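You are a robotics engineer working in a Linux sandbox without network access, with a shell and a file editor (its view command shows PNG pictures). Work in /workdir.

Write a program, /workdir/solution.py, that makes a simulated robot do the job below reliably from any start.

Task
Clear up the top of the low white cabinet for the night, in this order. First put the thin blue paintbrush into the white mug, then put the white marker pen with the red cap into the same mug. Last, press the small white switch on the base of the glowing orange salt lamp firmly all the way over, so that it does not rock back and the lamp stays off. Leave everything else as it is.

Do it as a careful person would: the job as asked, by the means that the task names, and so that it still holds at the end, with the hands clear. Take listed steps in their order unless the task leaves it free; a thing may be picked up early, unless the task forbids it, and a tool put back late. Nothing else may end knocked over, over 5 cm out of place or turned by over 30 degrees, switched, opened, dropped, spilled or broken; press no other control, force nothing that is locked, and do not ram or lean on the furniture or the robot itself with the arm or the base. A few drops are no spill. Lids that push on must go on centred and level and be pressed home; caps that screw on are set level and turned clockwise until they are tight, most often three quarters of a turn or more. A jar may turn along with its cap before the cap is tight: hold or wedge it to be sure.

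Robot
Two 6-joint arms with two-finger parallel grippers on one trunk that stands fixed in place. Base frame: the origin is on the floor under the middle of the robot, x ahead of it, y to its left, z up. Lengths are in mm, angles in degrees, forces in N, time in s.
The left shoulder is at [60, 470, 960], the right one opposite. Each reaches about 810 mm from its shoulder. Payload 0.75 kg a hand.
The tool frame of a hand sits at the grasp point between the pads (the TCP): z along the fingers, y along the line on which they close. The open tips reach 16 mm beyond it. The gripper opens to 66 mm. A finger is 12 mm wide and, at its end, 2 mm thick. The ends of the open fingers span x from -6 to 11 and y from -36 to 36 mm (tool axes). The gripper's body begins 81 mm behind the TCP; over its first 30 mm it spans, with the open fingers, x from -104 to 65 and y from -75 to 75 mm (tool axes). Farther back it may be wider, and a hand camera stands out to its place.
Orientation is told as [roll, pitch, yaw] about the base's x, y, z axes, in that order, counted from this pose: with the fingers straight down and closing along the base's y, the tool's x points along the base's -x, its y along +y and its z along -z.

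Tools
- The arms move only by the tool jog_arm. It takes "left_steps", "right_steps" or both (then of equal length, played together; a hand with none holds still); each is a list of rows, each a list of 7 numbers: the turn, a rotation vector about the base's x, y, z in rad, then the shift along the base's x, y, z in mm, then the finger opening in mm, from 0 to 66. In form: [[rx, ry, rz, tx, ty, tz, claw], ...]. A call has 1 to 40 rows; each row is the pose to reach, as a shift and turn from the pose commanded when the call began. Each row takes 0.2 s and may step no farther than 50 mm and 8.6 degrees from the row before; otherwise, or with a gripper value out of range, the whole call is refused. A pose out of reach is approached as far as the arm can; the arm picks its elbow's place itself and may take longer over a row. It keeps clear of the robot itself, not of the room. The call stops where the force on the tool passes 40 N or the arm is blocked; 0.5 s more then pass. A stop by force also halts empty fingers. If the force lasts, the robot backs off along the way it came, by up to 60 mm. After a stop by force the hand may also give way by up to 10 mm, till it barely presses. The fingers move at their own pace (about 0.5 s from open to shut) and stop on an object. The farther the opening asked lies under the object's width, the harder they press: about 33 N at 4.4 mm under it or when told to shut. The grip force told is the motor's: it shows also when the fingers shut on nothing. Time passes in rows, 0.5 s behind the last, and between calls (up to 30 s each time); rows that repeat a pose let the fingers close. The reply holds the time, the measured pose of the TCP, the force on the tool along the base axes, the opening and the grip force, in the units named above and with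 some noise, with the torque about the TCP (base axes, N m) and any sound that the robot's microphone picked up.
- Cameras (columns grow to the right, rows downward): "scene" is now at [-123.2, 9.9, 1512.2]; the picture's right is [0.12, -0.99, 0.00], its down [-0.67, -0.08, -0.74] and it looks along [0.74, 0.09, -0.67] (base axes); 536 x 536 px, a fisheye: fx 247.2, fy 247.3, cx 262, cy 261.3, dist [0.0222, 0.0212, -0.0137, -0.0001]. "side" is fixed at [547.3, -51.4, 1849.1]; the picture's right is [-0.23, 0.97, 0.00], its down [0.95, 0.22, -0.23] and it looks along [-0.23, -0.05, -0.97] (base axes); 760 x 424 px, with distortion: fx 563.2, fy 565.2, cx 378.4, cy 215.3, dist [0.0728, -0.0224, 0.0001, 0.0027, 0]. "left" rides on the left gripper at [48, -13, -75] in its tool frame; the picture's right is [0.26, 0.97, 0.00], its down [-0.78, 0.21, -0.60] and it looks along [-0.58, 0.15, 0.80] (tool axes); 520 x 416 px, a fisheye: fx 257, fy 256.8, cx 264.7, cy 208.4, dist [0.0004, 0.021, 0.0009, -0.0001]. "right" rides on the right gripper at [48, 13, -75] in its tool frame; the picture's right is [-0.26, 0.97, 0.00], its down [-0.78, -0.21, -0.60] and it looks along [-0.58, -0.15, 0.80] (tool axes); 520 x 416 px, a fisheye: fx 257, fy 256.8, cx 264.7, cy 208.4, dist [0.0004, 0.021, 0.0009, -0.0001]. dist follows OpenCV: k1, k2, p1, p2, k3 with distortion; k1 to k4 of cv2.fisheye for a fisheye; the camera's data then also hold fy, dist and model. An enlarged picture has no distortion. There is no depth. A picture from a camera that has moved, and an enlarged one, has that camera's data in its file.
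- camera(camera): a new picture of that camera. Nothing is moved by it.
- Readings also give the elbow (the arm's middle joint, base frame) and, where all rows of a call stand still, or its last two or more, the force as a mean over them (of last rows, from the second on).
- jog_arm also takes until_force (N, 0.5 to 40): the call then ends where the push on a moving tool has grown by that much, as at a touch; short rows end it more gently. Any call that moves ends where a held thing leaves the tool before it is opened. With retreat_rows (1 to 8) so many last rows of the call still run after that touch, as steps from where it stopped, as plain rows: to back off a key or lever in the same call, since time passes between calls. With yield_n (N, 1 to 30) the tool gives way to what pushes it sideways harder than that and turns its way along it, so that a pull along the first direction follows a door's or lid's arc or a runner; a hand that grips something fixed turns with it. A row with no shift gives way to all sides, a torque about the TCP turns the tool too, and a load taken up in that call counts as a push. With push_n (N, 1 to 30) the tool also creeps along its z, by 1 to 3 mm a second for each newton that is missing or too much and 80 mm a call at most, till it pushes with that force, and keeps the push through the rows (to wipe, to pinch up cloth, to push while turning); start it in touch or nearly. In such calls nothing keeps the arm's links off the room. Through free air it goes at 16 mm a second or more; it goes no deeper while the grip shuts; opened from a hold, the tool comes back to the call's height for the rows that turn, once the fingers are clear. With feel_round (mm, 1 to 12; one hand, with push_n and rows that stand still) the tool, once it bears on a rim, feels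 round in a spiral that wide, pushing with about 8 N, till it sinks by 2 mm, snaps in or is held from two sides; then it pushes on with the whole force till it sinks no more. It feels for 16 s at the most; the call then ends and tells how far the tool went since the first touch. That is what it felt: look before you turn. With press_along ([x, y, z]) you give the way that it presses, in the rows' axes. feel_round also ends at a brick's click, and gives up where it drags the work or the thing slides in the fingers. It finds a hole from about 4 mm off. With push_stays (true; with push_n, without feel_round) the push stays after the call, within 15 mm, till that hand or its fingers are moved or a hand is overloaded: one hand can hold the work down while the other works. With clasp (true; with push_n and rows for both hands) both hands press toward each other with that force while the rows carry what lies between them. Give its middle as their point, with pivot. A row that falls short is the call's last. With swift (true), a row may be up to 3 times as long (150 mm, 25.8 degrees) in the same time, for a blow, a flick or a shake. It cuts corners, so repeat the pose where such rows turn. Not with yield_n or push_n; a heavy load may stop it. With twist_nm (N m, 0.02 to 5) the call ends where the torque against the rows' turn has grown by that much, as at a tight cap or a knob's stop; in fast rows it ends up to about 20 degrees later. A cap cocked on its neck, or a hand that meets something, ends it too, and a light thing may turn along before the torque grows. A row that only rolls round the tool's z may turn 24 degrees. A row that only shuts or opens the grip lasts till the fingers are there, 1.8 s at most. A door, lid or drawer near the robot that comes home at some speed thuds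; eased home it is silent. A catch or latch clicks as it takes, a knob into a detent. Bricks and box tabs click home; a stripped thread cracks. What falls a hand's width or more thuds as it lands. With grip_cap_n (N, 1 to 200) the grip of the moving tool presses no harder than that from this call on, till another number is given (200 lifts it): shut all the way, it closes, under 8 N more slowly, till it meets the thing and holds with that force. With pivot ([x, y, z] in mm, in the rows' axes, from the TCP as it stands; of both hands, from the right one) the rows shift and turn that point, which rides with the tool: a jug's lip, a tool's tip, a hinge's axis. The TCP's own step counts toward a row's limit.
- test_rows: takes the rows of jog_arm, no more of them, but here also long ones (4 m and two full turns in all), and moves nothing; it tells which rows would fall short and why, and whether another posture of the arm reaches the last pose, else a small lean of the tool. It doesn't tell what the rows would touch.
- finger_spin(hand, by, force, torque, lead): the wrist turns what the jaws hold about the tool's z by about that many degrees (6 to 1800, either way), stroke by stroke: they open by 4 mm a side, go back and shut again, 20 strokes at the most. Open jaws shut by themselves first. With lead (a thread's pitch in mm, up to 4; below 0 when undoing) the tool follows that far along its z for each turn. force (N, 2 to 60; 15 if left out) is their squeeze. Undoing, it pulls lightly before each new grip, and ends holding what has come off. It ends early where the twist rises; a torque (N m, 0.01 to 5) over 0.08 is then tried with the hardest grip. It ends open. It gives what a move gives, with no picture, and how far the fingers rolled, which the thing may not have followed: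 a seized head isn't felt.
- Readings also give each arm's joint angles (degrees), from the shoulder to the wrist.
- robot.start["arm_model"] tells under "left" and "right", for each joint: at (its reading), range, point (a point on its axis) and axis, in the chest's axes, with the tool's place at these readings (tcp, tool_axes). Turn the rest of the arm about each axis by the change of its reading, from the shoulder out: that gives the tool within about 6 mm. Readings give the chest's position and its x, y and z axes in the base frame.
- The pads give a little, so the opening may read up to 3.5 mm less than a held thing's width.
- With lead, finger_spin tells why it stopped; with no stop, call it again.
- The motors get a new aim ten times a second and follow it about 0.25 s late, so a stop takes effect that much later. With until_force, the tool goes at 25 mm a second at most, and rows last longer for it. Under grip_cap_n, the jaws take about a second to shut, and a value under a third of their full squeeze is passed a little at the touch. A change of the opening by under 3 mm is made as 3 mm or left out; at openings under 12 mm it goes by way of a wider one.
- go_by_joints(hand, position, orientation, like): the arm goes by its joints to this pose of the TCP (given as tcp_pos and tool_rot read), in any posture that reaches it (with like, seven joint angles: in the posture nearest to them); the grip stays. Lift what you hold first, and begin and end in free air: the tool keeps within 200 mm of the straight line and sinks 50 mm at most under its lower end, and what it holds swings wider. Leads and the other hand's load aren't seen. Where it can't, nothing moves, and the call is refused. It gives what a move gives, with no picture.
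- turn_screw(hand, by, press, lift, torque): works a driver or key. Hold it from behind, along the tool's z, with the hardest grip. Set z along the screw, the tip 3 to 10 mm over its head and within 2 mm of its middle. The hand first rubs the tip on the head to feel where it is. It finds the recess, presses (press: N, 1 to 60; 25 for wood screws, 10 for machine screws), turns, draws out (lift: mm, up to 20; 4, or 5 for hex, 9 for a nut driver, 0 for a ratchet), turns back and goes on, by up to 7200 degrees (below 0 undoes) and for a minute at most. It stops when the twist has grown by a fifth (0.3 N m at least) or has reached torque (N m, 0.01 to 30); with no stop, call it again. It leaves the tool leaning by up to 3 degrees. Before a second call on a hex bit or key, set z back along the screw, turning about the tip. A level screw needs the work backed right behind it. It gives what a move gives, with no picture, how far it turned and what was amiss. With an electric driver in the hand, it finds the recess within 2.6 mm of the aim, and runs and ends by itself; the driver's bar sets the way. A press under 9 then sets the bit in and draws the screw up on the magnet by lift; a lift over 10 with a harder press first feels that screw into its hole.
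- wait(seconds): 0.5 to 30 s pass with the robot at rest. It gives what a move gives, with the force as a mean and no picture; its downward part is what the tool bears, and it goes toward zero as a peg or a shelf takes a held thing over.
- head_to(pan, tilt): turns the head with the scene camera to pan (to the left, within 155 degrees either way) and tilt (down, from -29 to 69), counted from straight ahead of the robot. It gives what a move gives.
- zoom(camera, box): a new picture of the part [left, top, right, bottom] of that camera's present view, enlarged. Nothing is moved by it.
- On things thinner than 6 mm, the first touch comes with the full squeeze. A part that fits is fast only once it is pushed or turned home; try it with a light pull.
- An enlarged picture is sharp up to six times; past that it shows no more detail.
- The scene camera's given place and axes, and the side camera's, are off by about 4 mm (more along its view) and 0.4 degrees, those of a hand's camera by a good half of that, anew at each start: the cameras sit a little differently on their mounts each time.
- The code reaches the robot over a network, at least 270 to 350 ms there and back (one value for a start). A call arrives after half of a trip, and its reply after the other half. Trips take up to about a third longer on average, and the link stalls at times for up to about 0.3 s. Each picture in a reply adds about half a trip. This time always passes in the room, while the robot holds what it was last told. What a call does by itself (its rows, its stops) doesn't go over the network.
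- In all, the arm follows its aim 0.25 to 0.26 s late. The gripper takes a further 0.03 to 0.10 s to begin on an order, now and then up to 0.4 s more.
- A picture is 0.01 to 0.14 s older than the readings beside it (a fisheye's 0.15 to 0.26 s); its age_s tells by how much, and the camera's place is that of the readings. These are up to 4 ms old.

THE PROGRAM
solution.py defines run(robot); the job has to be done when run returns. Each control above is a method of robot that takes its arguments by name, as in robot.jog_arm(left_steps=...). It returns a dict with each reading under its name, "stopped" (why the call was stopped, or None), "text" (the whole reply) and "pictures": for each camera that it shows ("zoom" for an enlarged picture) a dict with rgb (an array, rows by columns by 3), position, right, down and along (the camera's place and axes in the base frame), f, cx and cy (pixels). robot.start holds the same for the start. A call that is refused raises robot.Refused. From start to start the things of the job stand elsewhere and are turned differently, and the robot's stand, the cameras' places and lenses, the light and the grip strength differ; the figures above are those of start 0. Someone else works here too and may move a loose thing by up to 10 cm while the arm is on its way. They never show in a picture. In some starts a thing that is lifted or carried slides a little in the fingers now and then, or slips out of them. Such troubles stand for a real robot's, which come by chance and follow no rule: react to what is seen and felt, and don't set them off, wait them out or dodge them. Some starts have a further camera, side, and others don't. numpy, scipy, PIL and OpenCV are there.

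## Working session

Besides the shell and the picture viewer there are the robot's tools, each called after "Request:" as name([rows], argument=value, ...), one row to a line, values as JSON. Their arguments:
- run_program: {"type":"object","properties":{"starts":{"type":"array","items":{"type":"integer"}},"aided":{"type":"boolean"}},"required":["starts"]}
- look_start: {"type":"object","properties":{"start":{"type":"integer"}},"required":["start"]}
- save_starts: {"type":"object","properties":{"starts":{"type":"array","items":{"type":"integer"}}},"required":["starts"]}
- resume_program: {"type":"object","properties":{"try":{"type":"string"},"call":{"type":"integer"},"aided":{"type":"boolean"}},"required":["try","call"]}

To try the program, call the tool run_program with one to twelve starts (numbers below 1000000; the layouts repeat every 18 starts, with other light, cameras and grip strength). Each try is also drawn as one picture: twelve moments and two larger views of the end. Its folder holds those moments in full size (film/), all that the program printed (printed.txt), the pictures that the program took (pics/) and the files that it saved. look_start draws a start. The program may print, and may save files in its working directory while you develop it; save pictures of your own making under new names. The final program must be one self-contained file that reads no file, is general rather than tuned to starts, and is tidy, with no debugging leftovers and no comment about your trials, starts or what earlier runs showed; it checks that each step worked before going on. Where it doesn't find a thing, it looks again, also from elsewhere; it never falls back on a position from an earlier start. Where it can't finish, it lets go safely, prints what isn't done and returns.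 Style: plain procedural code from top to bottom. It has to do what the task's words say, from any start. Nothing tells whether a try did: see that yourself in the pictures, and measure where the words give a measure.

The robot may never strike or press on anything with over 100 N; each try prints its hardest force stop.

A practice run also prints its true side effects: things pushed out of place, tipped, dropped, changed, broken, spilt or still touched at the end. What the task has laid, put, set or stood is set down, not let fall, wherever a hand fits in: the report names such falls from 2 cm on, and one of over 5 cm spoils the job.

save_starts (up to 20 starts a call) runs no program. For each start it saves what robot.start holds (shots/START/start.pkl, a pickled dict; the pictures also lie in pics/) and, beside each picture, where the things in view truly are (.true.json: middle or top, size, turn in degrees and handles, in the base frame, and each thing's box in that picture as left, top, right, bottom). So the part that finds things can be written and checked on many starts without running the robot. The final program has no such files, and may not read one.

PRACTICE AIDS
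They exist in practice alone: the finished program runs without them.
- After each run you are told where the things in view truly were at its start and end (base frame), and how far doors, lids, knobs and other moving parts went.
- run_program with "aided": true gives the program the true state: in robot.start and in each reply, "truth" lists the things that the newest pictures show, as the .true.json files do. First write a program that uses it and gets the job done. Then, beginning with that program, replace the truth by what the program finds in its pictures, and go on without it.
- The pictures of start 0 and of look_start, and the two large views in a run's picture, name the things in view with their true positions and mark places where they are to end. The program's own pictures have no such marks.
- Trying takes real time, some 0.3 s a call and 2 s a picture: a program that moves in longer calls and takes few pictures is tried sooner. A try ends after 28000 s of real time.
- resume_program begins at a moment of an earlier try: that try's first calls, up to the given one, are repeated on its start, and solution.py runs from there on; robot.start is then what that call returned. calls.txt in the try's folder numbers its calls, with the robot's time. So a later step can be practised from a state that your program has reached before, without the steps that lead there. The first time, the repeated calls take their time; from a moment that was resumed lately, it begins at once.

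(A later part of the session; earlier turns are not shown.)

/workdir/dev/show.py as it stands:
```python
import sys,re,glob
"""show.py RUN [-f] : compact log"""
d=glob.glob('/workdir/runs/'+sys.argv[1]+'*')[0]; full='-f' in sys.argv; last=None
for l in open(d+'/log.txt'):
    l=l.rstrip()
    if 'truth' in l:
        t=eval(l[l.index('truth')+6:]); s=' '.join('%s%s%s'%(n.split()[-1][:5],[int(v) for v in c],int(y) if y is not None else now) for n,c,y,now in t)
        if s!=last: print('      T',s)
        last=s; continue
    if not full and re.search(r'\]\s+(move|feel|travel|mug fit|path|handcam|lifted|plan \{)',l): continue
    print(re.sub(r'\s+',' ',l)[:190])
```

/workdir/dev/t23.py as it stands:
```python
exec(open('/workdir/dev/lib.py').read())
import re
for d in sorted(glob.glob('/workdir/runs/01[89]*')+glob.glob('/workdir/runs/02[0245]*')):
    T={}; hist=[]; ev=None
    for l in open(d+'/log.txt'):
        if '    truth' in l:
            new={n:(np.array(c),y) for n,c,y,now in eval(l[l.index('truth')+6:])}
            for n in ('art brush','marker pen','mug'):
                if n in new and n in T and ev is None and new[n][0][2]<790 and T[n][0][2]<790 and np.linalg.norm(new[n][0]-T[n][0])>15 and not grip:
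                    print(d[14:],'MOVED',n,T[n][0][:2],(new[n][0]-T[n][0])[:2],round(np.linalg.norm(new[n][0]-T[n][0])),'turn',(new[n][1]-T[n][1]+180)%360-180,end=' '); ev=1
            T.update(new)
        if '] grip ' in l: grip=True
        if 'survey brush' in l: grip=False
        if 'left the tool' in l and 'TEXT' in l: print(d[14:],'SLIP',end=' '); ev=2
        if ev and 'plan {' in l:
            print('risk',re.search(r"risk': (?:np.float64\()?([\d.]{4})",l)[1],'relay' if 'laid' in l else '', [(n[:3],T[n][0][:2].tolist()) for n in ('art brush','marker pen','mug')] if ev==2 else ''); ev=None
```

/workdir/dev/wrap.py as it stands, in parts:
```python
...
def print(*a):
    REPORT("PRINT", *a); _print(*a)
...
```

Request:
run_program(starts=[114,115,122,124,125,126,132,133,140,142,143,144], aided=true)

```text
start 114: the program ran to its end; ended at 312 s after 201 calls; force stops 0; side effects: none; picture: runs/031_start114/film.png
truly, at the start (base frame, mm): art brush middle [396.0, 272.0, 745.0], turned 71.0 degrees; mug middle [341.0, -430.0, 787.0], turned -159.0 degrees; marker pen middle [396.0, -188.0, 749.0], turned -145.0 degrees; lamp switch middle [420.0, -25.0, 764.0], slid to 5.0 (shut -5.0, open 5.0); lid middle [590.0, -310.0, 950.0], turned 90.0 degrees; salt lamp middle [489.0, -30.0, 840.0], turned 90.0 degrees; water bottle middle [590.0, -310.0, 846.0], turned 90.0 degrees; spray bottle middle [570.0, -430.0, 875.0], turned 150.0 degrees
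truly, at the end (base frame, mm): art brush middle [387.0, -407.0, 841.0], turned 11.0 degrees; mug middle [341.0, -430.0, 787.0], turned -159.0 degrees; marker pen middle [376.0, -424.0, 813.0], turned 14.0 degrees; lamp switch middle [420.0, -38.0, 764.0], slid to -5.0 (shut -5.0, open 5.0); spray bottle trigger middle [602.0, -448.0, 965.0], turned to -0.0 degrees (shut 0.0, open 20.0); lid middle [590.0, -310.0, 950.0], turned 90.0 degrees; spray bottle middle [570.0, -430.0, 875.0], turned 150.0 degrees
truly, parts that move: lamp switch slides from -5 (shut) to 5 (open) mm: 5 at the start, -5 to 5 on the way, -5 at the end; left cabinet door turns from 0 (shut) to 105 (open) degrees: 0 at the start, 0 to 0 on the way, 0 at the end; right cabinet door turns from 0 (shut) to 105 (open) degrees: 0 at the start, 0 to 0 on the way, 0 at the end; spray bottle trigger turns from 0 (shut) to 20 (open) degrees: -0 at the start, -0 to -0 on the way, -0 at the end
Trying again: the brush has been moved.
Done: put the paintbrush into the mug.
Done: put the marker into the mug.
Done: switch the lamp off.
calls 201 pics 41 sim 310 s real 327 s

start 115: the program ran to its end; ended at 293 s after 185 calls; force stops 0; side effects: none; picture: runs/031_start115/film.png
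truly, at the start (base frame, mm): art brush middle [417.0, 309.0, 745.0], turned -119.0 degrees; mug middle [434.0, -384.0, 787.0], turned -70.0 degrees; marker pen middle [428.0, -182.0, 749.0], turned -47.0 degrees; lamp switch middle [470.0, 25.0, 764.0], slid to 5.0 (shut -5.0, open 5.0); salt lamp middle [539.0, 20.0, 840.0], turned 90.0 degrees; lid middle [640.0, -260.0, 950.0], turned 90.0 degrees; salt lamp cord middle [643.0, 209.0, 755.0]
truly, at the end (base frame, mm): art brush middle [459.0, -377.0, 839.0], turned -17.0 degrees; mug middle [434.0, -384.0, 787.0], turned -70.0 degrees; marker pen middle [436.0, -358.0, 814.0], turned 39.0 degrees; lamp switch middle [470.0, 15.0, 764.0], slid to -5.0 (shut -5.0, open 5.0)
truly, parts that move: lamp switch slides from -5 (shut) to 5 (open) mm: 5 at the start, -5 to 5 on the way, -5 at the end; left cabinet door turns from 0 (shut) to 105 (open) degrees: 0 at the start, 0 to 0 on the way, 0 at the end; spray bottle trigger turns from 0 (shut) to 20 (open) degrees: -0 at the start, -0 to -0 on the way, -0 at the end; right cabinet door turns from 0 (shut) to 105 (open) degrees: 0 at the start, 0 to 0 on the way, 0 at the end
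Done: put the paintbrush into the mug.
Done: put the marker into the mug.
Done: switch the lamp off.
calls 185 pics 34 sim 291 s real 306 s

start 122: the program ran to its end; ended at 336 s after 212 calls; force stops 3, the hardest at 40 N; side effects: none; picture: runs/031_start122/film.png
truly, at the start (base frame, mm): art brush middle [430.0, 298.0, 745.0], turned 14.0 degrees; mug middle [464.0, -328.0, 787.0], turned 0.0 degrees; marker pen middle [453.0, -121.0, 749.0], turned -173.0 degrees; lamp switch middle [470.0, 25.0, 764.0], slid to 5.0 (shut -5.0, open 5.0); salt lamp middle [539.0, 20.0, 840.0], turned 90.0 degrees; lid middle [640.0, -260.0, 950.0], turned 90.0 degrees; water bottle middle [640.0, -260.0, 846.0], turned 90.0 degrees; salt lamp cord middle [643.0, 209.0, 755.0]; spray bottle trigger middle [652.0, -398.0, 965.0], turned to -0.0 degrees (shut 0.0, open 20.0); spray bottle middle [620.0, -380.0, 875.0], turned 150.0 degrees
truly, at the end (base frame, mm): art brush middle [473.0, -345.0, 839.0], turned -29.0 degrees; mug middle [464.0, -328.0, 787.0], turned 0.0 degrees; marker pen middle [454.0, -322.0, 814.0], turned 15.0 degrees; lamp switch middle [470.0, 15.0, 764.0], slid to -5.0 (shut -5.0, open 5.0)
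truly, parts that move: lamp switch slides from -5 (shut) to 5 (open) mm: 5 at the start, -5 to 5 on the way, -5 at the end; spray bottle trigger turns from 0 (shut) to 20 (open) degrees: -0 at the start, -0 to -0 on the way, -0 at the end; left cabinet door turns from 0 (shut) to 105 (open) degrees: 0 at the start, 0 to 0 on the way, 0 at the end; right cabinet door turns from 0 (shut) to 105 (open) degrees: 0 at the start, 0 to 0 on the way, 0 at the end
Trying again: the right arm's move ended early (stopped in row 4 (right hand): the held thing left the tool; the commanded pose is now the measured one).
Done: put the paintbrush into the mug.
Done: put the marker into the mug.
Done: switch the lamp off.
calls 212 pics 42 sim 334 s real 320 s

start 124: the program ran to its end; ended at 286 s after 184 calls; force stops 0; side effects: none; picture: runs/031_start124/film.png
truly, at the start (base frame, mm): art brush middle [541.0, 268.0, 745.0], turned -82.0 degrees; mug middle [494.0, -386.0, 787.0], turned 85.0 degrees; marker pen middle [579.0, -163.0, 749.0], turned -179.0 degrees; lamp switch middle [570.0, -25.0, 764.0], slid to 5.0 (shut -5.0, open 5.0); lid middle [740.0, -310.0, 950.0], turned 90.0 degrees; water bottle middle [740.0, -310.0, 846.0], turned 90.0 degrees; salt lamp middle [639.0, -30.0, 840.0], turned 90.0 degrees; spray bottle middle [720.0, -430.0, 875.0], turned 150.0 degrees
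truly, at the end (base frame, mm): art brush middle [524.0, -414.0, 839.0], turned -19.0 degrees; mug middle [494.0, -386.0, 787.0], turned 85.0 degrees; marker pen middle [480.0, -426.0, 814.0], turned 49.0 degrees; lamp switch middle [570.0, -35.0, 764.0], slid to -5.0 (shut -5.0, open 5.0)
truly, parts that move: lamp switch slides from -5 (shut) to 5 (open) mm: 5 at the start, -5 to 5 on the way, -5 at the end; left cabinet door turns from 0 (shut) to 105 (open) degrees: 0 at the start, 0 to 0 on the way, 0 at the end; right cabinet door turns from 0 (shut) to 105 (open) degrees: 0 at the start, 0 to 0 on the way, 0 at the end; spray bottle trigger turns from 0 (shut) to 20 (open) degrees: -0 at the start, -0 to -0 on the way, -0 at the end
Done: put the paintbrush into the mug.
Done: put the marker into the mug.
Done: switch the lamp off.
calls 184 pics 33 sim 284 s real 278 s

start 125: the program ran to its end; ended at 310 s after 193 calls; force stops 0; side effects: none; picture: runs/031_start125/film.png
truly, at the start (base frame, mm): art brush middle [420.0, 53.0, 745.0], turned 96.0 degrees; mug middle [457.0, -366.0, 787.0], turned 51.0 degrees; marker pen middle [521.0, -176.0, 749.0], turned -12.0 degrees; lamp switch middle [470.0, 25.0, 764.0], slid to 5.0 (shut -5.0, open 5.0); lid middle [640.0, -260.0, 950.0], turned 90.0 degrees; water bottle middle [640.0, -260.0, 846.0], turned 90.0 degrees; spray bottle middle [620.0, -380.0, 875.0], turned 150.0 degrees; salt lamp middle [539.0, 20.0, 840.0], turned 90.0 degrees
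truly, at the end (base frame, mm): art brush middle [467.0, -354.0, 840.0], turned 64.0 degrees; mug middle [457.0, -366.0, 787.0], turned 51.0 degrees; marker pen middle [448.0, -361.0, 813.0], turned -119.0 degrees; lamp switch middle [470.0, 15.0, 764.0], slid to -5.0 (shut -5.0, open 5.0)
truly, parts that move: lamp switch slides from -5 (shut) to 5 (open) mm: 5 at the start, -5 to 5 on the way, -5 at the end; left cabinet door turns from 0 (shut) to 105 (open) degrees: 0 at the start, 0 to 0 on the way, 0 at the end; right cabinet door turns from 0 (shut) to 105 (open) degrees: 0 at the start, 0 to 0 on the way, 0 at the end; spray bottle trigger turns from 0 (shut) to 20 (open) degrees: -0 at the start, -0 to -0 on the way, -0 at the end
Done: put the paintbrush into the mug.
Done: put the marker into the mug.
Done: switch the lamp off.
calls 193 pics 37 sim 310 s real 315 s

start 126: the program ran to its end; ended at 293 s after 185 calls; force stops 0; side effects: none; picture: runs/031_start126/film.png
truly, at the start (base frame, mm): art brush middle [488.0, 260.0, 745.0], turned -61.0 degrees; mug middle [460.0, -401.0, 787.0], turned -22.0 degrees; marker pen middle [454.0, -117.0, 749.0], turned 166.0 degrees; lamp switch middle [470.0, 25.0, 764.0], slid to 5.0 (shut -5.0, open 5.0); lid middle [640.0, -260.0, 950.0], turned 90.0 degrees; salt lamp middle [539.0, 20.0, 840.0], turned 90.0 degrees; water bottle middle [640.0, -260.0, 846.0], turned 90.0 degrees; spray bottle middle [620.0, -380.0, 875.0], turned 150.0 degrees
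truly, at the end (base frame, mm): art brush middle [472.0, -378.0, 840.0], turned 37.0 degrees; mug middle [460.0, -401.0, 787.0], turned -22.0 degrees; marker pen middle [451.0, -379.0, 812.0], turned 29.0 degrees; lamp switch middle [470.0, 11.0, 764.0], slid to -5.0 (shut -5.0, open 5.0)
truly, parts that move: lamp switch slides from -5 (shut) to 5 (open) mm: 5 at the start, -5 to 5 on the way, -5 at the end; left cabinet door turns from 0 (shut) to 105 (open) degrees: 0 at the start, 0 to 0 on the way, 0 at the end; right cabinet door turns from 0 (shut) to 105 (open) degrees: 0 at the start, 0 to 0 on the way, 0 at the end; spray bottle trigger turns from 0 (shut) to 20 (open) degrees: -0 at the start, -0 to -0 on the way, -0 at the end
Done: put the paintbrush into the mug.
Done: put the marker into the mug.
Done: switch the lamp off.
calls 185 pics 34 sim 291 s real 307 s

start 132: the program ran to its end; ended at 304 s after 185 calls; force stops 0; side effects: none; picture: runs/031_start132/film.png
truly, at the start (base frame, mm): art brush middle [396.0, 272.0, 745.0], turned 71.0 degrees; mug middle [341.0, -430.0, 787.0], turned -159.0 degrees; marker pen middle [396.0, -188.0, 749.0], turned -145.0 degrees; lamp switch middle [420.0, -25.0, 764.0], slid to 5.0 (shut -5.0, open 5.0); salt lamp middle [489.0, -30.0, 840.0], turned 90.0 degrees; salt lamp cord middle [593.0, 159.0, 755.0]; lid middle [590.0, -310.0, 950.0], turned 90.0 degrees; salt lamp plug middle [688.0, 210.0, 860.0], turned -90.0 degrees
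truly, at the end (base frame, mm): art brush middle [389.0, -414.0, 840.0], turned 22.0 degrees; mug middle [341.0, -430.0, 787.0], turned -159.0 degrees; marker pen middle [372.0, -408.0, 814.0], turned 11.0 degrees; lamp switch middle [420.0, -38.0, 764.0], slid to -5.0 (shut -5.0, open 5.0); spray bottle trigger middle [602.0, -448.0, 965.0], turned to -0.0 degrees (shut 0.0, open 20.0); lid middle [590.0, -310.0, 950.0], turned 90.0 degrees; spray bottle middle [570.0, -430.0, 875.0], turned 150.0 degrees
truly, parts that move: lamp switch slides from -5 (shut) to 5 (open) mm: 5 at the start, -5 to 5 on the way, -5 at the end; left cabinet door turns from 0 (shut) to 105 (open) degrees: 0 at the start, 0 to 0 on the way, 0 at the end; right cabinet door turns from 0 (shut) to 105 (open) degrees: 0 at the start, 0 to 0 on the way, 0 at the end; spray bottle trigger turns from 0 (shut) to 20 (open) degrees: -0 at the start, -0 to -0 on the way, -0 at the end
Done: put the paintbrush into the mug.
Done: put the marker into the mug.
Done: switch the lamp off.
calls 185 pics 35 sim 302 s real 308 s

start 133: the program ran to its end; ended at 310 s after 199 calls; force stops 0; side effects: none; picture: runs/031_start133/film.png
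truly, at the start (base frame, mm): art brush middle [417.0, 309.0, 745.0], turned -119.0 degrees; mug middle [434.0, -384.0, 787.0], turned -70.0 degrees; marker pen middle [428.0, -182.0, 749.0], turned -47.0 degrees; lamp switch middle [470.0, 25.0, 764.0], slid to 5.0 (shut -5.0, open 5.0); lid middle [640.0, -260.0, 950.0], turned 90.0 degrees; salt lamp middle [538.0, 20.0, 840.0], turned 90.0 degrees; water bottle middle [640.0, -260.0, 846.0], turned 90.0 degrees; spray bottle middle [620.0, -380.0, 875.0], turned 150.0 degrees; salt lamp cord middle [643.0, 209.0, 755.0]
truly, at the end (base frame, mm): art brush middle [459.0, -376.0, 839.0], turned -17.0 degrees; mug middle [434.0, -384.0, 787.0], turned -69.0 degrees; marker pen middle [425.0, -388.0, 814.0], turned 23.0 degrees; lamp switch middle [470.0, 15.0, 764.0], slid to -5.0 (shut -5.0, open 5.0)
truly, parts that move: lamp switch slides from -5 (shut) to 5 (open) mm: 5 at the start, -5 to 5 on the way, -5 at the end; left cabinet door turns from 0 (shut) to 105 (open) degrees: 0 at the start, 0 to 0 on the way, 0 at the end; right cabinet door turns from 0 (shut) to 105 (open) degrees: 0 at the start, 0 to 0 on the way, 0 at the end
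Trying again: the brush has been moved.
Done: put the paintbrush into the mug.
Done: put the marker into the mug.
Done: switch the lamp off.
calls 199 pics 41 sim 308 s real 312 s

start 140: the program ran to its end; ended at 293 s after 182 calls; force stops 0; side effects: none; picture: runs/031_start140/film.png
truly, at the start (base frame, mm): art brush middle [430.0, 298.0, 745.0], turned 14.0 degrees; mug middle [464.0, -328.0, 787.0], turned 0.0 degrees; marker pen middle [453.0, -121.0, 749.0], turned -173.0 degrees; lamp switch middle [470.0, 25.0, 764.0], slid to 5.0 (shut -5.0, open 5.0); salt lamp middle [539.0, 20.0, 840.0], turned 90.0 degrees; lid middle [640.0, -260.0, 950.0], turned 90.0 degrees; water bottle middle [640.0, -260.0, 846.0], turned 90.0 degrees; salt lamp cord middle [643.0, 209.0, 755.0]; spray bottle trigger middle [652.0, -398.0, 965.0], turned to -0.0 degrees (shut 0.0, open 20.0); spray bottle middle [620.0, -380.0, 875.0], turned 150.0 degrees
truly, at the end (base frame, mm): art brush middle [467.0, -301.0, 840.0], turned 37.0 degrees; mug middle [464.0, -328.0, 787.0], turned 0.0 degrees; marker pen middle [456.0, -328.0, 808.0], turned 42.0 degrees; lamp switch middle [470.0, 15.0, 764.0], slid to -5.0 (shut -5.0, open 5.0)
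truly, parts that move: lamp switch slides from -5 (shut) to 5 (open) mm: 5 at the start, -5 to 5 on the way, -5 at the end; spray bottle trigger turns from 0 (shut) to 20 (open) degrees: -0 at the start, -0 to -0 on the way, -0 at the end; left cabinet door turns from 0 (shut) to 105 (open) degrees: 0 at the start, 0 to 0 on the way, 0 at the end; right cabinet door turns from 0 (shut) to 105 (open) degrees: 0 at the start, 0 to 0 on the way, 0 at the end
Done: put the paintbrush into the mug.
Done: put the marker into the mug.
Done: switch the lamp off.
calls 182 pics 35 sim 291 s real 302 s

start 142: the program ran to its end; ended at 288 s after 184 calls; force stops 0; side effects: none; picture: runs/031_start142/film.png
truly, at the start (base frame, mm): art brush middle [541.0, 268.0, 745.0], turned -82.0 degrees; mug middle [494.0, -386.0, 787.0], turned 85.0 degrees; marker pen middle [579.0, -163.0, 749.0], turned -179.0 degrees; lamp switch middle [570.0, -25.0, 764.0], slid to 5.0 (shut -5.0, open 5.0); salt lamp middle [639.0, -30.0, 840.0], turned 90.0 degrees
truly, at the end (base frame, mm): art brush middle [525.0, -413.0, 839.0], turned -19.0 degrees; mug middle [494.0, -386.0, 787.0], turned 85.0 degrees; marker pen middle [479.0, -420.0, 814.0], turned 42.0 degrees; lamp switch middle [570.0, -37.0, 764.0], slid to -5.0 (shut -5.0, open 5.0)
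truly, parts that move: lamp switch slides from -5 (shut) to 5 (open) mm: 5 at the start, -5 to 5 on the way, -5 at the end; left cabinet door turns from 0 (shut) to 105 (open) degrees: 0 at the start, 0 to 0 on the way, 0 at the end; right cabinet door turns from 0 (shut) to 105 (open) degrees: 0 at the start, 0 to 0 on the way, 0 at the end; spray bottle trigger turns from 0 (shut) to 20 (open) degrees: -0 at the start, -0 to -0 on the way, -0 at the end
Done: put the paintbrush into the mug.
Done: put the marker into the mug.
Done: switch the lamp off.
calls 184 pics 34 sim 286 s real 301 s

start 143: the program ran to its end; ended at 287 s after 189 calls; force stops 0; side effects: none; picture: runs/031_start143/film.png
truly, at the start (base frame, mm): art brush middle [420.0, 53.0, 745.0], turned 96.0 degrees; mug middle [457.0, -366.0, 787.0], turned 51.0 degrees; marker pen middle [521.0, -176.0, 749.0], turned -12.0 degrees; lamp switch middle [470.0, 25.0, 764.0], slid to 5.0 (shut -5.0, open 5.0); lid middle [640.0, -260.0, 950.0], turned 90.0 degrees; spray bottle trigger middle [652.0, -398.0, 965.0], turned to -0.0 degrees (shut 0.0, open 20.0); salt lamp middle [539.0, 20.0, 840.0], turned 90.0 degrees; water bottle middle [640.0, -260.0, 846.0], turned 90.0 degrees; spray bottle middle [620.0, -380.0, 875.0], turned 150.0 degrees
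truly, at the end (base frame, mm): art brush middle [472.0, -360.0, 840.0], turned 30.0 degrees; mug middle [457.0, -366.0, 787.0], turned 51.0 degrees; marker pen middle [444.0, -392.0, 814.0], turned 49.0 degrees; lamp switch middle [470.0, 15.0, 764.0], slid to -5.0 (shut -5.0, open 5.0)
truly, parts that move: lamp switch slides from -5 (shut) to 5 (open) mm: 5 at the start, -5 to 5 on the way, -5 at the end; spray bottle trigger turns from 0 (shut) to 20 (open) degrees: -0 at the start, -0 to -0 on the way, -0 at the end; left cabinet door turns from 0 (shut) to 105 (open) degrees: 0 at the start, 0 to 0 on the way, 0 at the end; right cabinet door turns from 0 (shut) to 105 (open) degrees: 0 at the start, 0 to 0 on the way, 0 at the end
Done: put the paintbrush into the mug.
Done: put the marker into the mug.
Done: switch the lamp off.
calls 189 pics 35 sim 285 s real 284 s

start 144: the program ran to its end; ended at 306 s after 185 calls; force stops 0; side effects: none; picture: runs/031_start144/film.png
truly, at the start (base frame, mm): art brush middle [488.0, 260.0, 745.0], turned -61.0 degrees; mug middle [460.0, -401.0, 787.0], turned -22.0 degrees; marker pen middle [454.0, -117.0, 749.0], turned 166.0 degrees; lamp switch middle [470.0, 25.0, 764.0], slid to 5.0 (shut -5.0, open 5.0); lid middle [640.0, -260.0, 950.0], turned 90.0 degrees; water bottle middle [640.0, -260.0, 846.0], turned 90.0 degrees; spray bottle middle [620.0, -380.0, 875.0], turned 150.0 degrees; salt lamp middle [539.0, 20.0, 840.0], turned 90.0 degrees
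truly, at the end (base frame, mm): art brush middle [472.0, -376.0, 841.0], turned 45.0 degrees; mug middle [460.0, -401.0, 787.0], turned -22.0 degrees; marker pen middle [451.0, -381.0, 812.0], turned 48.0 degrees; lamp switch middle [470.0, 13.0, 764.0], slid to -5.0 (shut -5.0, open 5.0)
truly, parts that move: lamp switch slides from -5 (shut) to 5 (open) mm: 5 at the start, -5 to 5 on the way, -5 at the end; left cabinet door turns from 0 (shut) to 105 (open) degrees: 0 at the start, 0 to 0 on the way, 0 at the end; right cabinet door turns from 0 (shut) to 105 (open) degrees: 0 at the start, 0 to 0 on the way, 0 at the end; spray bottle trigger turns from 0 (shut) to 20 (open) degrees: -0 at the start, -0 to -0 on the way, -0 at the end
Done: put the paintbrush into the mug.
Done: put the marker into the mug.
Done: switch the lamp off.
calls 185 pics 36 sim 306 s real 314 s
```

```bash
cd /workdir && python3 dev/sum.py 031 && python3 dev/show.py 031_start122 | cut -c1-200 | head -70; grep TEXT runs/031_start122/log.txt | cut -c1-500
```

```text
031_start114 ['5.0', '-1.5'] 14:the brush has been moved. |
031_start115 ['1.8', '-3.4'] |
031_start122 ['5.8', '0.8'] 54:FORCE 56:FORCE 59:FORCE 124:SLIP 124:the right arm's move ended early (stopped in |
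031_start124 ['7.3', '-1.7'] |
031_start125 ['-4.9', '-0.0'] |
031_start126 ['0.5', '-3.6'] |
031_start132 ['6.5', '-1.2'] |
031_start133 ['0.1', '1.0'] 15:the brush has been moved. | 15:look0.39 135:pivot14.2
031_start140 ['0.8', '2.4'] |
031_start142 ['4.2', '-0.9'] |
031_start143 ['0.3', '-0.8'] |
031_start144 ['3.8', '1.0'] |
      T brush[430, 298, 745]14 mug[464, -328, 787]0 pen[453, -121, 749]-173 switc[470, 25, 764]5.0
[9 p5 12s] switch [472.53 17.06 179.68 0. -4.9 ] 0.93
[9 p5 12s] survey brush lying [434.36 294.67 744.7 0.97 0.24 0. ] 0.93 standing [ 480.35 -343.09 838.52 0.58 -0. 0.81] 0.1
[9 p5 12s] survey marker lying [ 457.99 -123.77 749. -1. -0.09 0. ] 0.67 standing [ 445.22 -341.86 811.06 0.25 -0.2 -0.95] 0.29
[9 p5 12s]
[9 p5 12s] plans brush [20.06 20. 0.58 0.57 0.57 0.57]
[12 p6 30s] look brush [432.43 294.34 741.89 0.97 0.22 0.02] 0.97
[12 p6 30s] error [-1.95 -0.22 0. ] 1.2
[14 p7 32s] look brush [432.51 294.06 743. 0.97 0.22 0.02] 0.94
[14 p7 32s] error [ 0.08 -0.27 0. ] 0.1
[24 p7 44s] grip brush height 0.4 width 7.0
      T brush[380, 69, 745]-90 mug[464, -328, 787]0 pen[453, -121, 749]-173 switc[470, 25, 764]5.0
[45 p11 84s] switch [470.37 16.87 179.62 0. -4.75] 0.93
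[45 p11 84s] survey brush lying [379.98 66.32 744.7 0.02 -1. 0. ] 0.89 standing [ 478.76 -343.15 838.5 0.58 -0. 0.81] 0.1
[45 p11 84s] survey marker lying [ 456.25 -124.16 749. -1. -0.09 0. ] 0.67 standing [ 456.09 -329.37 805.64 -0.23 -0.44 -0.87] 0.29
[45 p11 84s]
[45 p11 84s] plans brush [0.16 0.16]
      T brush[390, 125, 745]-88 mug[464, -328, 787]0 pen[453, -121, 749]-173 switc[470, 25, 764]5.0
[48 p12 97s] look brush [382.94 105.03 743.04 0.05 -1. 0.01] 0.54
[48 p12 97s] error [ 4.08 38.75 0. ] 1.6
      T brush[393, 137, 745]-88 mug[464, -328, 787]0 pen[453, -121, 749]-173 switc[470, 25, 764]5.0
[51 p13 100s] look brush [388.87 136.26 744.53 0.06 -1. -0.01] 0.56
[51 p13 100s] error [ 6.34 31.25 0. ] 0.6
[53 p14 103s] look brush [390.75 134.45 742.39 0.04 -1. 0.01] 0.74
[53 p14 103s] error [ 1.19 -1.84 0. ] 1.0
[54 p14 105s] TEXT jog_arm ['stopped in row 1 (right hand): the force on the tool passed its limit at 40 N (the readings are from after the stop); the commanded pose is now the measured one'
[56 p14 108s] TEXT jog_arm ['stopped in row 1 (right hand): the force on the tool passed its limit at 40 N (the readings are from after the stop); the commanded pose is now the measured one'
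[59 p14 111s] TEXT jog_arm ['stopped in row 1 (right hand): the force on the tool passed its limit at 40 N (the readings are from after the stop); the commanded pose is now the measured one'
[70 p14 123s] grip brush height -1.6 width 7.4
[71 p14 125s] way [-32. 18.85 0.94 2.95 2.23] 0.13
      T brush[474, -321, 961]-30 mug[464, -328, 787]0 pen[453, -121, 749]-173 switc[470, 25, 764]5.0
[74 p15 135s] mug moved [-0.76 -0.18 0. ]
[74 p15 135s] held errors [ 5.3 -1.75 16. -9.96 1.19 0.29 -0.06]
[74 p15 135s] held expected [ 481.52 -318.62 973.49 0.28 -0.16 0.95] fit 0.96 tip error [ 11.52 -25.54 6.62]
      T brush[487, -348, 971]-31 mug[464, -328, 787]0 pen[453, -121, 749]-173 switc[470, 25, 764]5.0
[76 p16 137s] mug moved [-0.24 -0.07 0. ]
[76 p16 137s] held errors [ 4.95 -1.14 16.47 -9.05 1.62 0.3 -0.01]
[76 p16 137s] held expected [ 493.95 -345.99 981.79 0.28 -0.16 0.95] fit 0.96 tip error [-2.49 1.33 -1.76]
      T brush[469, -345, 854]-30 mug[464, -328, 787]0 pen[453, -121, 749]-173 switc[470, 25, 764]5.0
[99 p17 161s] in mug 5.8 [ 447.69 -303.53 835. ]
      T brush[473, -345, 839]-29 mug[464, -328, 787]0 pen[453, -121, 749]-173 switc[470, 25, 764]5.0
[107 p21 172s] switch [473.59 41.68 179.9 0. -5. ] 0.93
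[107 p21 172s] survey brush lying [ 595.19 -390.8 744.7 0.85 -0.53 0. ] 0.41 standing [ 476.49 -322.98 835.99 0.54 -0.29 0.79] 0.71
[107 p21 172s] survey marker lying [459.37 -98.63 749. -1. -0.1 0. ] 0.68 standing [ 475.03 -290.46 814.13 0.03 -0.1 -0.99] 0.29
[107 p21 172s]
[107 p21 172s] plans marker [0.44 0.4 1.38 1.38]
[110 p22 184s] look marker [ 470.06 -119.73 749.96 -0.98 -0.17 -0.06] 0.59
[110 p22 184s] error [ 11.27 -24.6 0. ] 4.1
[112 p23 186s] look marker [ 467.35 -117.96 750.82 -0.99 -0.14 -0.06] 0.55
[112 p23 186s] error [-2.96 3.19 0. ] 1.7
[123 p23 199s] grip marker height 4.0 width 18.9
[124 p23 202s] TEXT jog_arm ['stopped in row 4 (right hand): the held thing left the tool; the commanded pose is now the measured one', [([50.4, 33.1, 0.0, 99.2, -31.4, 33.6, 66.5], [420.5, 
[124 p23 202s] PRINT Trying again: the right arm's move ended early (stopped in row 4 (right hand): the held thing left the tool; the commanded pose is now the measured one).
      T brush[473, -345, 839]-29 mug[464, -328, 787]0 pen[450, -129, 750]-175 switc[470, 25, 764]5.0
[132 p27 213s] switch [484.75 17.9 179.37 0. -4.28] 0.94
[132 p27 213s] survey brush lying [ 606.37 -415.09 744.7 0.85 -0.53 -0. ] 0.41 standing [ 488.16 -347.63 835.99 0.54 -0.29 0.79] 0.7
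[132 p27 213s] survey marker lying [ 467.98 -131.24 749. -1. -0.06 0. ] 0.67 standing [ 478.29 -314.22 813.06 -0.05 -0.2 -0.98] 0.29
[132 p27 213s]
[132 p27 213s] plans marker [0.43 0.42 1.09 1.35]
[135 p28 225s] look marker [ 464.28 -125.23 750.39 -0.99 -0.16 -0.04] 0.67
[135 p28 225s] error [-3.06 0.82 0. ] 6.1
[137 p29 227s] look marker [ 466.04 -124.47 751.19 -0.99 -0.09 -0.06] 0.57
[137 p29 227s] error [1.34 4.38 0. ] 4.2
[148 p29 241s] grip marker height 4.2 width 16.6
[149 p29 242s] way [47.51 0.95 0.37 7.82 14.13] 0.42
      T brush[473, -345, 839]-29 mug[464, -328, 787]0 pen[471, -325, 946]-162 switc[470, 25, 764]5.0
[152 p30 253s] mug moved [-0.29 0.16 0. ]
[152 p30 253s] held errors [ 5.44 5.62 -11.04 0.35 -3.93 -6.2 -0.97]
[152 p30 253s] held expected [ 463.82 -311.27 931.96 0.01 0.02 1. ] fit 0.67 tip error [-13.29 5.63 -10.8 ]
      T brush[473, -345, 839]-29 mug[464, -328, 787]0 pen[458, -320, 938]-178 switc[470, 25, 764]5.0
[54 p14 105s] TEXT jog_arm ['stopped in row 1 (right hand): the force on the tool passed its limit at 40 N (the readings are from after the stop); the commanded pose is now the measured one', [([57.5, 67.3, 0.0, 33.4, 8.0, 62.2, 142.0], [390.5, 94.0, 775.6])]]
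[56 p14 108s] TEXT jog_arm ['stopped in row 1 (right hand): the force on the tool passed its limit at 40 N (the readings are from after the stop); the commanded pose is now the measured one', [([57.3, 67.3, 0.0, 33.3, 8.3, 62.3, 141.5], [392.0, 93.6, 776.6])]]
[59 p14 111s] TEXT jog_arm ['stopped in row 1 (right hand): the force on the tool passed its limit at 40 N (the readings are from after the stop); the commanded pose is now the measured one', [([57.4, 66.5, 0.0, 33.7, 8.3, 62.1, 142.0], [391.3, 95.3, 783.3])]]
[124 p23 202s] TEXT jog_arm ['stopped in row 4 (right hand): the held thing left the tool; the commanded pose is now the measured one', [([50.4, 33.1, 0.0, 99.2, -31.4, 33.6, 66.5], [420.5, -125.3, 795.5])]]
[201 p38 319s] TEXT jog_arm ['heard: click']
```

```bash
cd /workdir && python3 - <<'EOF'
import glob,re,numpy as np
first=[];later=[]
for d in sorted(glob.glob('runs/019*')+glob.glob('runs/02[025]*')+glob.glob('runs/031*')):
    k=0
    for l in open(d+'/log.txt'):
        if 'plan {' in l: k=0
        m=re.search(r'\]\s+error \[([^\]]*)\] (\S+)',l)
        if m:
            e=np.linalg.norm([float(x) for x in m[1].split()]); (later if k else first).append((round(float(e),1),float(m[2]),d[5:],l.split()[0])); k+=1
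for n,v in (('first',first),('later',later)):
    print(n,len(v),np.percentile([x[0] for x in v],[50,90,97]).round(1)); print(sorted(v)[::-1][:22])
EOF
python3 dev/t23.py | head -30
```

```text
first 206 [ 8.  18.6 51.3]
[(76.1, 15.5, '019_start46', '[49'), (71.5, 3.2, '025_start92', '[55'), (64.3, 0.7, '020_start56', '[53'), (61.3, 1.0, '020_start63', '[112'), (56.5, 0.4, '022_start73', '[12'), (56.0, 6.4, '020_start61', '[51'), (52.3, 4.2, '020_start60', '[49'), (45.5, 1.8, '022_start74', '[113'), (41.9, 5.3, '025_start87', '[12'), (39.0, 1.6, '031_start122', '[48'), (37.1, 3.1, '031_start114', '[23'), (29.2, 3.5, '031_start114', '[12'), (28.4, 3.5, '031_start142', '[12'), (27.1, 4.1, '031_start122', '[110'), (27.0, 0.7, '020_start53', '[50'), (26.8, 0.5, '020_start53', '[61'), (26.3, 1.8, '019_start44', '[12'), (22.5, 3.1, '031_start142', '[49'), (21.7, 1.5, '020_start62', '[12'), (20.6, 2.8, '025_start88', '[44'), (18.8, 1.8, '031_start126', '[12'), (18.3, 5.4, '020_start62', '[46')]
later 197 [ 2.2  6.4 32.9]
[(97.6, 2.1, '031_start133', '[15'), (94.2, 1.9, '025_start86', '[51'), (72.6, 2.6, '019_start40', '[54'), (67.4, 0.1, '020_start53', '[52'), (52.4, 0.2, '019_start43', '[14'), (40.5, 9.0, '031_start114', '[14'), (31.9, 0.6, '031_start122', '[51'), (20.9, 1.1, '031_start114', '[27'), (12.1, 0.1, '022_start76', '[110'), (11.0, 2.1, '025_start90', '[102'), (10.8, 0.2, '031_start126', '[106'), (10.0, 0.1, '019_start40', '[155'), (9.6, 0.7, '025_start88', '[14'), (8.6, 0.8, '022_start68', '[106'), (8.5, 1.3, '019_start49', '[68'), (8.1, 2.6, '019_start42', '[125'), (7.6, 0.1, '020_start61', '[15'), (7.5, 1.6, '020_start54', '[103'), (7.0, 1.2, '031_start142', '[105'), (6.5, 0.0, '031_start132', '[106'), (6.4, 0.1, '019_start44', '[15'), (6.1, 0.0, '022_start70', '[16')]
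018_start32 MOVED art brush [373.  62.] [51. 25.] 57 turn 11.0 risk 0.57 relay 
018_start34 MOVED art brush [478.   6.] [50. 72.] 88 turn 8.0 risk 0.70 relay 
018_start37 MOVED art brush [468. 324.] [ 64. -66.] 92 turn 13.0 risk 0.81 relay 
018_start38 MOVED marker pen [514. -98.] [ 72. -56.] 91 turn -2.0 risk 1.18  
019_start40 MOVED art brush [420.  98.] [ 49. -14.] 51 turn 13.0 risk 0.74 relay 
019_start42 SLIP risk 0.29  [('art', [354.0, 69.0]), ('mar', [396.0, -188.0]), ('mug', [341.0, -430.0])]
019_start43 MOVED art brush [417. 309.] [31. 45.] 55 turn 0.0 risk 0.55 relay 
019_start45 SLIP risk 1.33  [('art', [766.0, -167.0]), ('mar', [639.0, -24.0]), ('mug', [732.0, -167.0])]
019_start46 MOVED art brush [338. 117.] [69. 15.] 71 turn 19.0 risk 0.55 relay 
019_start46 SLIP risk 0.98 relay [('art', [459.0, -253.0]), ('mar', [352.0, -133.0]), ('mug', [450.0, -219.0])]
020_start53 MOVED art brush [381. -96.] [ -6. -56.] 56 turn 1.0 risk 0.06  
020_start56 MOVED art brush [468.  84.] [44. 87.] 97 turn 8.0 risk 0.88 relay 
020_start60 MOVED art brush [337. 123.] [ 22. -65.] 69 turn 3.0 risk 0.52 relay 
020_start61 MOVED art brush [385.  52.] [30. 57.] 64 turn 7.0 risk 0.56 relay 
020_start63 MOVED marker pen [561.  -1.] [ 60. -19.] 63 turn 2.0 risk 0.45  
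022_start72 SLIP risk 0.77  [('art', [449.0, -426.0]), ('mar', [453.0, -122.0]), ('mug', [460.0, -401.0])]
022_start73 MOVED art brush [468. 324.] [48. 38.] 61 turn 5.0 risk 0.81 relay 
022_start74 MOVED marker pen [514. -98.] [49. 16.] 52 turn 2.0 risk 0.48  
024_start77 MOVED art brush [513. 300.] [81. 28.] 86 turn 19.0 risk 0.65 relay 
024_start80 MOVED art brush [545. 277.] [-25. -80.] 84 turn -9.0 risk 0.84 relay 
024_start81 MOVED art brush [272. 185.] [60. -4.] 60 turn 2.0 risk 1.62 relay 
024_start81 SLIP risk 0.84  [('art', [377.0, 89.0]), ('mar', [561.0, -1.0]), ('mug', [732.0, -167.0])]
025_start86 MOVED art brush [381.  79.] [ 6. 90.] 90 turn 1.0 risk 0.54  
025_start87 MOVED art brush [450. 109.] [-23.  59.] 63 turn -1.0 risk 0.63 relay 
025_start92 MOVED art brush [467.  97.] [34. 93.] 99 turn 3.0 risk 0.91 relay 
025_start99 SLIP risk 0.37  [('art', [738.0, -151.0]), ('mar', [576.0, -2.0]), ('mug', [732.0, -167.0])]
```

```bash
cd /workdir && python3 dev/show.py 031_start114 | cut -c1-200 | head -34; python3 dev/show.py 031_start142 | cut -c1-200 | head -28; ls runs/031_start114/m0[0-3]*png
```

```text
      T brush[396, 272, 745]71 mug[341, -430, 787]-159 pen[396, -188, 749]-145 switc[420, -25, 764]5.0
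[9 p5 12s] switch [416.57 -27.86 179.95 0. -4.3 ] 0.92
[9 p5 12s] survey brush lying [391.87 270.27 744.7 0.34 0.94 0. ] 0.98 standing [ 316.86 -424.33 837.5 -0.59 0.05 0.8 ] 0.15
[9 p5 12s] survey marker lying [ 393.63 -185.32 749. -0.83 -0.55 0. ] 0.76 standing [ 347.75 -423.89 813.3 0.14 0.13 -0.98] 0.29
[9 p5 12s]
[9 p5 12s] plans brush [17.17 17.54 0.55 0.52 0.53 0.52]
      T brush[337, 290, 744]83 mug[341, -430, 787]-159 pen[396, -188, 749]-145 switc[420, -25, 764]5.0
[12 p6 27s] look brush [364.66 281.19 744.16 0.28 0.96 -0.01] 0.74
[12 p6 27s] error [-27.07 10.88 0. ] 3.5
      T brush[331, 292, 744]85 mug[341, -430, 787]-159 pen[396, -188, 749]-145 switc[420, -25, 764]5.0
[14 p7 29s] look brush [335.69 309.98 742.64 0.13 0.99 0.02] 0.43
[14 p7 29s] error [-28.59 28.71 0. ] 9.0
[14 p7 29s] PRINT Trying again: the brush has been moved.
[20 p11 37s] switch [393.58 -18.5 180.47 0. -4.54] 0.91
[20 p11 37s] survey brush lying [306.33 298.62 744.7 0.09 1. 0. ] 0.96 standing [ 294.74 -414.09 836.38 -0.61 -0.01 0.79] 0.15
[20 p11 37s] survey marker lying [ 372.72 -174.74 749. -0.81 -0.59 0. ] 0.77 standing [ 329.94 -422.55 813.65 0.16 -0. -0.99] 0.29
[20 p11 37s]
[20 p11 37s] plans brush [16.54 16.78 0.54 0.53 0.55 0.54]
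[23 p12 51s] look brush [331.31 270.83 741.86 0.15 0.99 -0.02] 0.46
[23 p12 51s] error [ 24.66 -27.75 0. ] 3.1
[27 p13 56s] look brush [333.64 291.59 741.91 0.13 0.99 -0.02] 0.91
[27 p13 56s] error [ 2.44 20.74 0. ] 1.1
[38 p13 68s] grip brush height -0.5 width 7.0
      T brush[311, 133, 745]-89 mug[341, -430, 787]-159 pen[396, -188, 749]-145 switc[420, -25, 764]5.0
[58 p17 101s] switch [417.46 -46.39 180.02 0. -4.47] 0.92
[58 p17 101s] survey brush lying [309.63 115.5 744.7 0.06 -1. 0. ] 0.88 standing [ 318.23 -442.94 838.34 -0.58 0.08 0.81] 0.14
[58 p17 101s] survey marker lying [ 394.99 -203.87 749. -0.82 -0.57 0. ] 0.76 standing [ 347.93 -450.47 812.44 0.13 -0.21 -0.97] 0.29
[58 p17 101s]
[58 p17 101s] plans brush [0.12 0.11]
[61 p18 114s] look brush [313.37 129.63 741.03 0.09 -0.99 0.08] 0.87
[61 p18 114s] error [ 5.13 14.36 0. ] 2.0
[64 p19 117s] look brush [314.47 128.41 741.94 0.09 -0.99 0.09] 0.88
[64 p19 117s] error [ 0.97 -1.17 0. ] 0.2
[79 p19 134s] grip brush height 1.4 width 7.3
      T brush[541, 268, 745]-82 mug[494, -386, 787]85 pen[579, -163, 749]-179 switc[570, -25, 764]5.0
[9 p5 12s] switch [575.33 -28.28 179.82 0. -4.52] 0.95
[9 p5 12s] survey brush lying [545.5 271.27 744.7 0.17 -0.98 0. ] 0.95 standing [ 467.87 -419.79 835.73 -0.54 -0.29 0.79] 0.14
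[9 p5 12s] survey marker lying [ 592.07 -162.71 749. -1. -0.03 -0. ] 0.68 standing [ 497.28 -415.49 811.06 0.25 -0.2 -0.95] 0.29
[9 p5 12s]
[9 p5 12s] plans brush [15.32 15.91 0.68 0.74 0.69 0.75]
[12 p6 28s] look brush [549.43 243.33 741.92 0.23 -0.97 -0.05] 0.93
[12 p6 28s] error [ 2.33 -28.31 0. ] 3.5
[14 p7 31s] look brush [548.29 248.07 741.06 0.25 -0.97 -0.05] 0.79
[14 p7 31s] error [-1.49 4.65 0. ] 0.8
[27 p7 46s] grip brush height 5.9 width 7.0
      T brush[478, 32, 745]-96 mug[494, -386, 787]85 pen[579, -163, 749]-179 switc[570, -25, 764]5.0
[46 p11 76s] switch [577.86 -53.54 180.09 0. -5. ] 0.95
[46 p11 76s] survey brush lying [484.35 9.01 744.7 -0.05 -1. 0. ] 0.9 standing [ 469.58 -446.25 835.81 -0.55 -0.28 0.79] 0.15
[46 p11 76s] survey marker lying [ 592.01 -188.02 749. -1. -0.02 -0. ] 0.68 standing [ 503.63 -435.44 810.54 0.3 -0.16 -0.94] 0.29
[46 p11 76s]
[46 p11 76s] plans brush [0.17 0.19]
[49 p12 89s] look brush [477.02 29.15 744.08 -0.11 -0.99 -0.02] 0.68
[49 p12 89s] error [-9.6 20.34 0. ] 3.1
[51 p13 91s] look brush [476.23 28.85 741.93 -0.1 -1. 0.01] 0.77
[51 p13 91s] error [-0.29 -0.36 0. ] 0.7
[63 p13 106s] grip brush height -3.0 width 7.5
[64 p13 108s] way [-21.65 18.73 2.05 1.15 -0.47] 0.13
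      T brush[527, -419, 975]-17 mug[494, -386, 787]85 pen[579, -163, 749]-179 switc[570, -25, 764]5.0
[68 p14 118s] mug moved [-0. 0. 0.]
[68 p14 118s] held errors [-0.09 -0.38 -5.88 2.53 0.18 0.22 0.13]
[68 p14 118s] held expected [ 527.5 -419.64 972.83 0.31 -0.09 0.95] fit 0.99 tip error [ 1.69 5.58 -4.27]
      T brush[512, -409, 855]-16 mug[494, -386, 787]85 pen[579, -163, 749]-179 switc[570, -25, 764]5.0
runs/031_start114/m009_survey.png
runs/031_start114/m020_survey.png
```

```bash
cd /workdir && python3 - <<'EOF'
import glob,re,numpy as np
A=[];B=[];C=[];S0=[];S1=[]
for d in sorted(glob.glob('runs/019*')+glob.glob('runs/02[025]*')+glob.glob('runs/031*')):
    L=open(d+'/log.txt').read()
    if 'moved.' in L or 'no longer' in L or 'start122' in d or 'start53' in d: continue
    k=0;n=0;shift=np.zeros(3)
    for l in L.splitlines():
        if 'plan {' in l: k=0
        m=re.search(r'\]\s+error \[([^\]]*)\] (\S+)',l)
        if m:
            e=np.array([float(x) for x in m[1].split()])
            if k==0:
                if n==0: A.append(np.linalg.norm(e))
                else: B.append(np.linalg.norm(e)); C.append(np.linalg.norm(e+shift))
                shift=shift+e; shift*=min(1,25/np.linalg.norm(shift)); n+=1
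            k+=1
for n,v in (('first pick',A),('later, carried shift',B),('later, no shift',C)): print(n,len(v),np.percentile(v,[25,50,75,90,97,100]).round(1))
EOF
sed -n 1,40p src/h_steps.py; grep -n "shift\"\]" src/*.py
```

```text
first pick 42 [ 6.   9.1 13.8 17.4 25.3 28.4]
later, carried shift 84 [ 3.9  6.1  9.  13.3 17.9 22.5]
later, no shift 84 [ 6.3  9.5 13.8 16.2 18.6 22.4]
# ---------------------------------------------------------------- the steps

def pick_up(robot, world, kind, plan):
    """Take the lying rod, steering by the hand camera."""
    hand, hold, rod = plan["hand"], plan["hold"], world["rods"][kind]
    set_fingers(robot, world, hand, RODS[kind]["opening"])
    place, axes = lying_pose(hold, rod, plan["bank"])
    travel(robot, world, hand, place + HOVER * UP, axes)
    station = -hold[:3] @ hold[3:]
    for look in range(4):
        found, fit = find_lying(view_past_fingers(robot, world, hand), kind, world["top"], world["mug"], 1.0, rod)
        REPORT("look", kind, found, round(fit, 2))
        if fit < 0.15:
            raise Trouble(f"the {kind} is no longer where it lay")
        found = laid_level(kind, found, station)
        error = found[:3] - rod[:3] + station * (found[3:] - rod[3:])
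        REPORT("  error", error, round(angle_between(found[3:], rod[3:]), 1))
        if np.linalg.norm(error) > 40 or angle_between(found[3:], rod[3:]) > 18:
            raise Trouble(f"the {kind} has been moved")
        if look == 0:
            correct_scene(world, error)
        rod = world["rods"][kind] = found
        place, axes = lying_pose(hold, rod, plan["bank"])
        move_to(robot, world, hand, place + 25 * UP, axes)
        if look > 0 and np.linalg.norm(np.cross(error, rod[3:])) < 6:
            break
    height = sink(robot, world, hand, place, 16)
    if height > 16:
        raise Trouble(f"the fingers met something over the {kind}")
    world["held"] = {"hand": hand, "kind": kind, "hold": hold, "home": rod}
    set_fingers(robot, world, hand, 0)
    REPORT("grip", kind, "height", round(height, 1), "width", world["reply"][hand + "_gripper_width"])
    check_grip(world)
    shift_by(robot, world, hand, plan_lift(world, hand, (kind, hold)))
    REPORT("lifted", world["reply"][hand + "_gripper_width"])
    check_grip(world)


def holding(world):
    held = world["held"]
src/g_look.py:25:    return {**pic, "position": pic["position"] + world["shift"]}
src/g_look.py:119:    shift = world["shift"] + error * [1, 1, 0]
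src/g_look.py:120:    change = shift * min(1, 25 / (np.linalg.norm(shift) + 1e-9)) - world["shift"]
```

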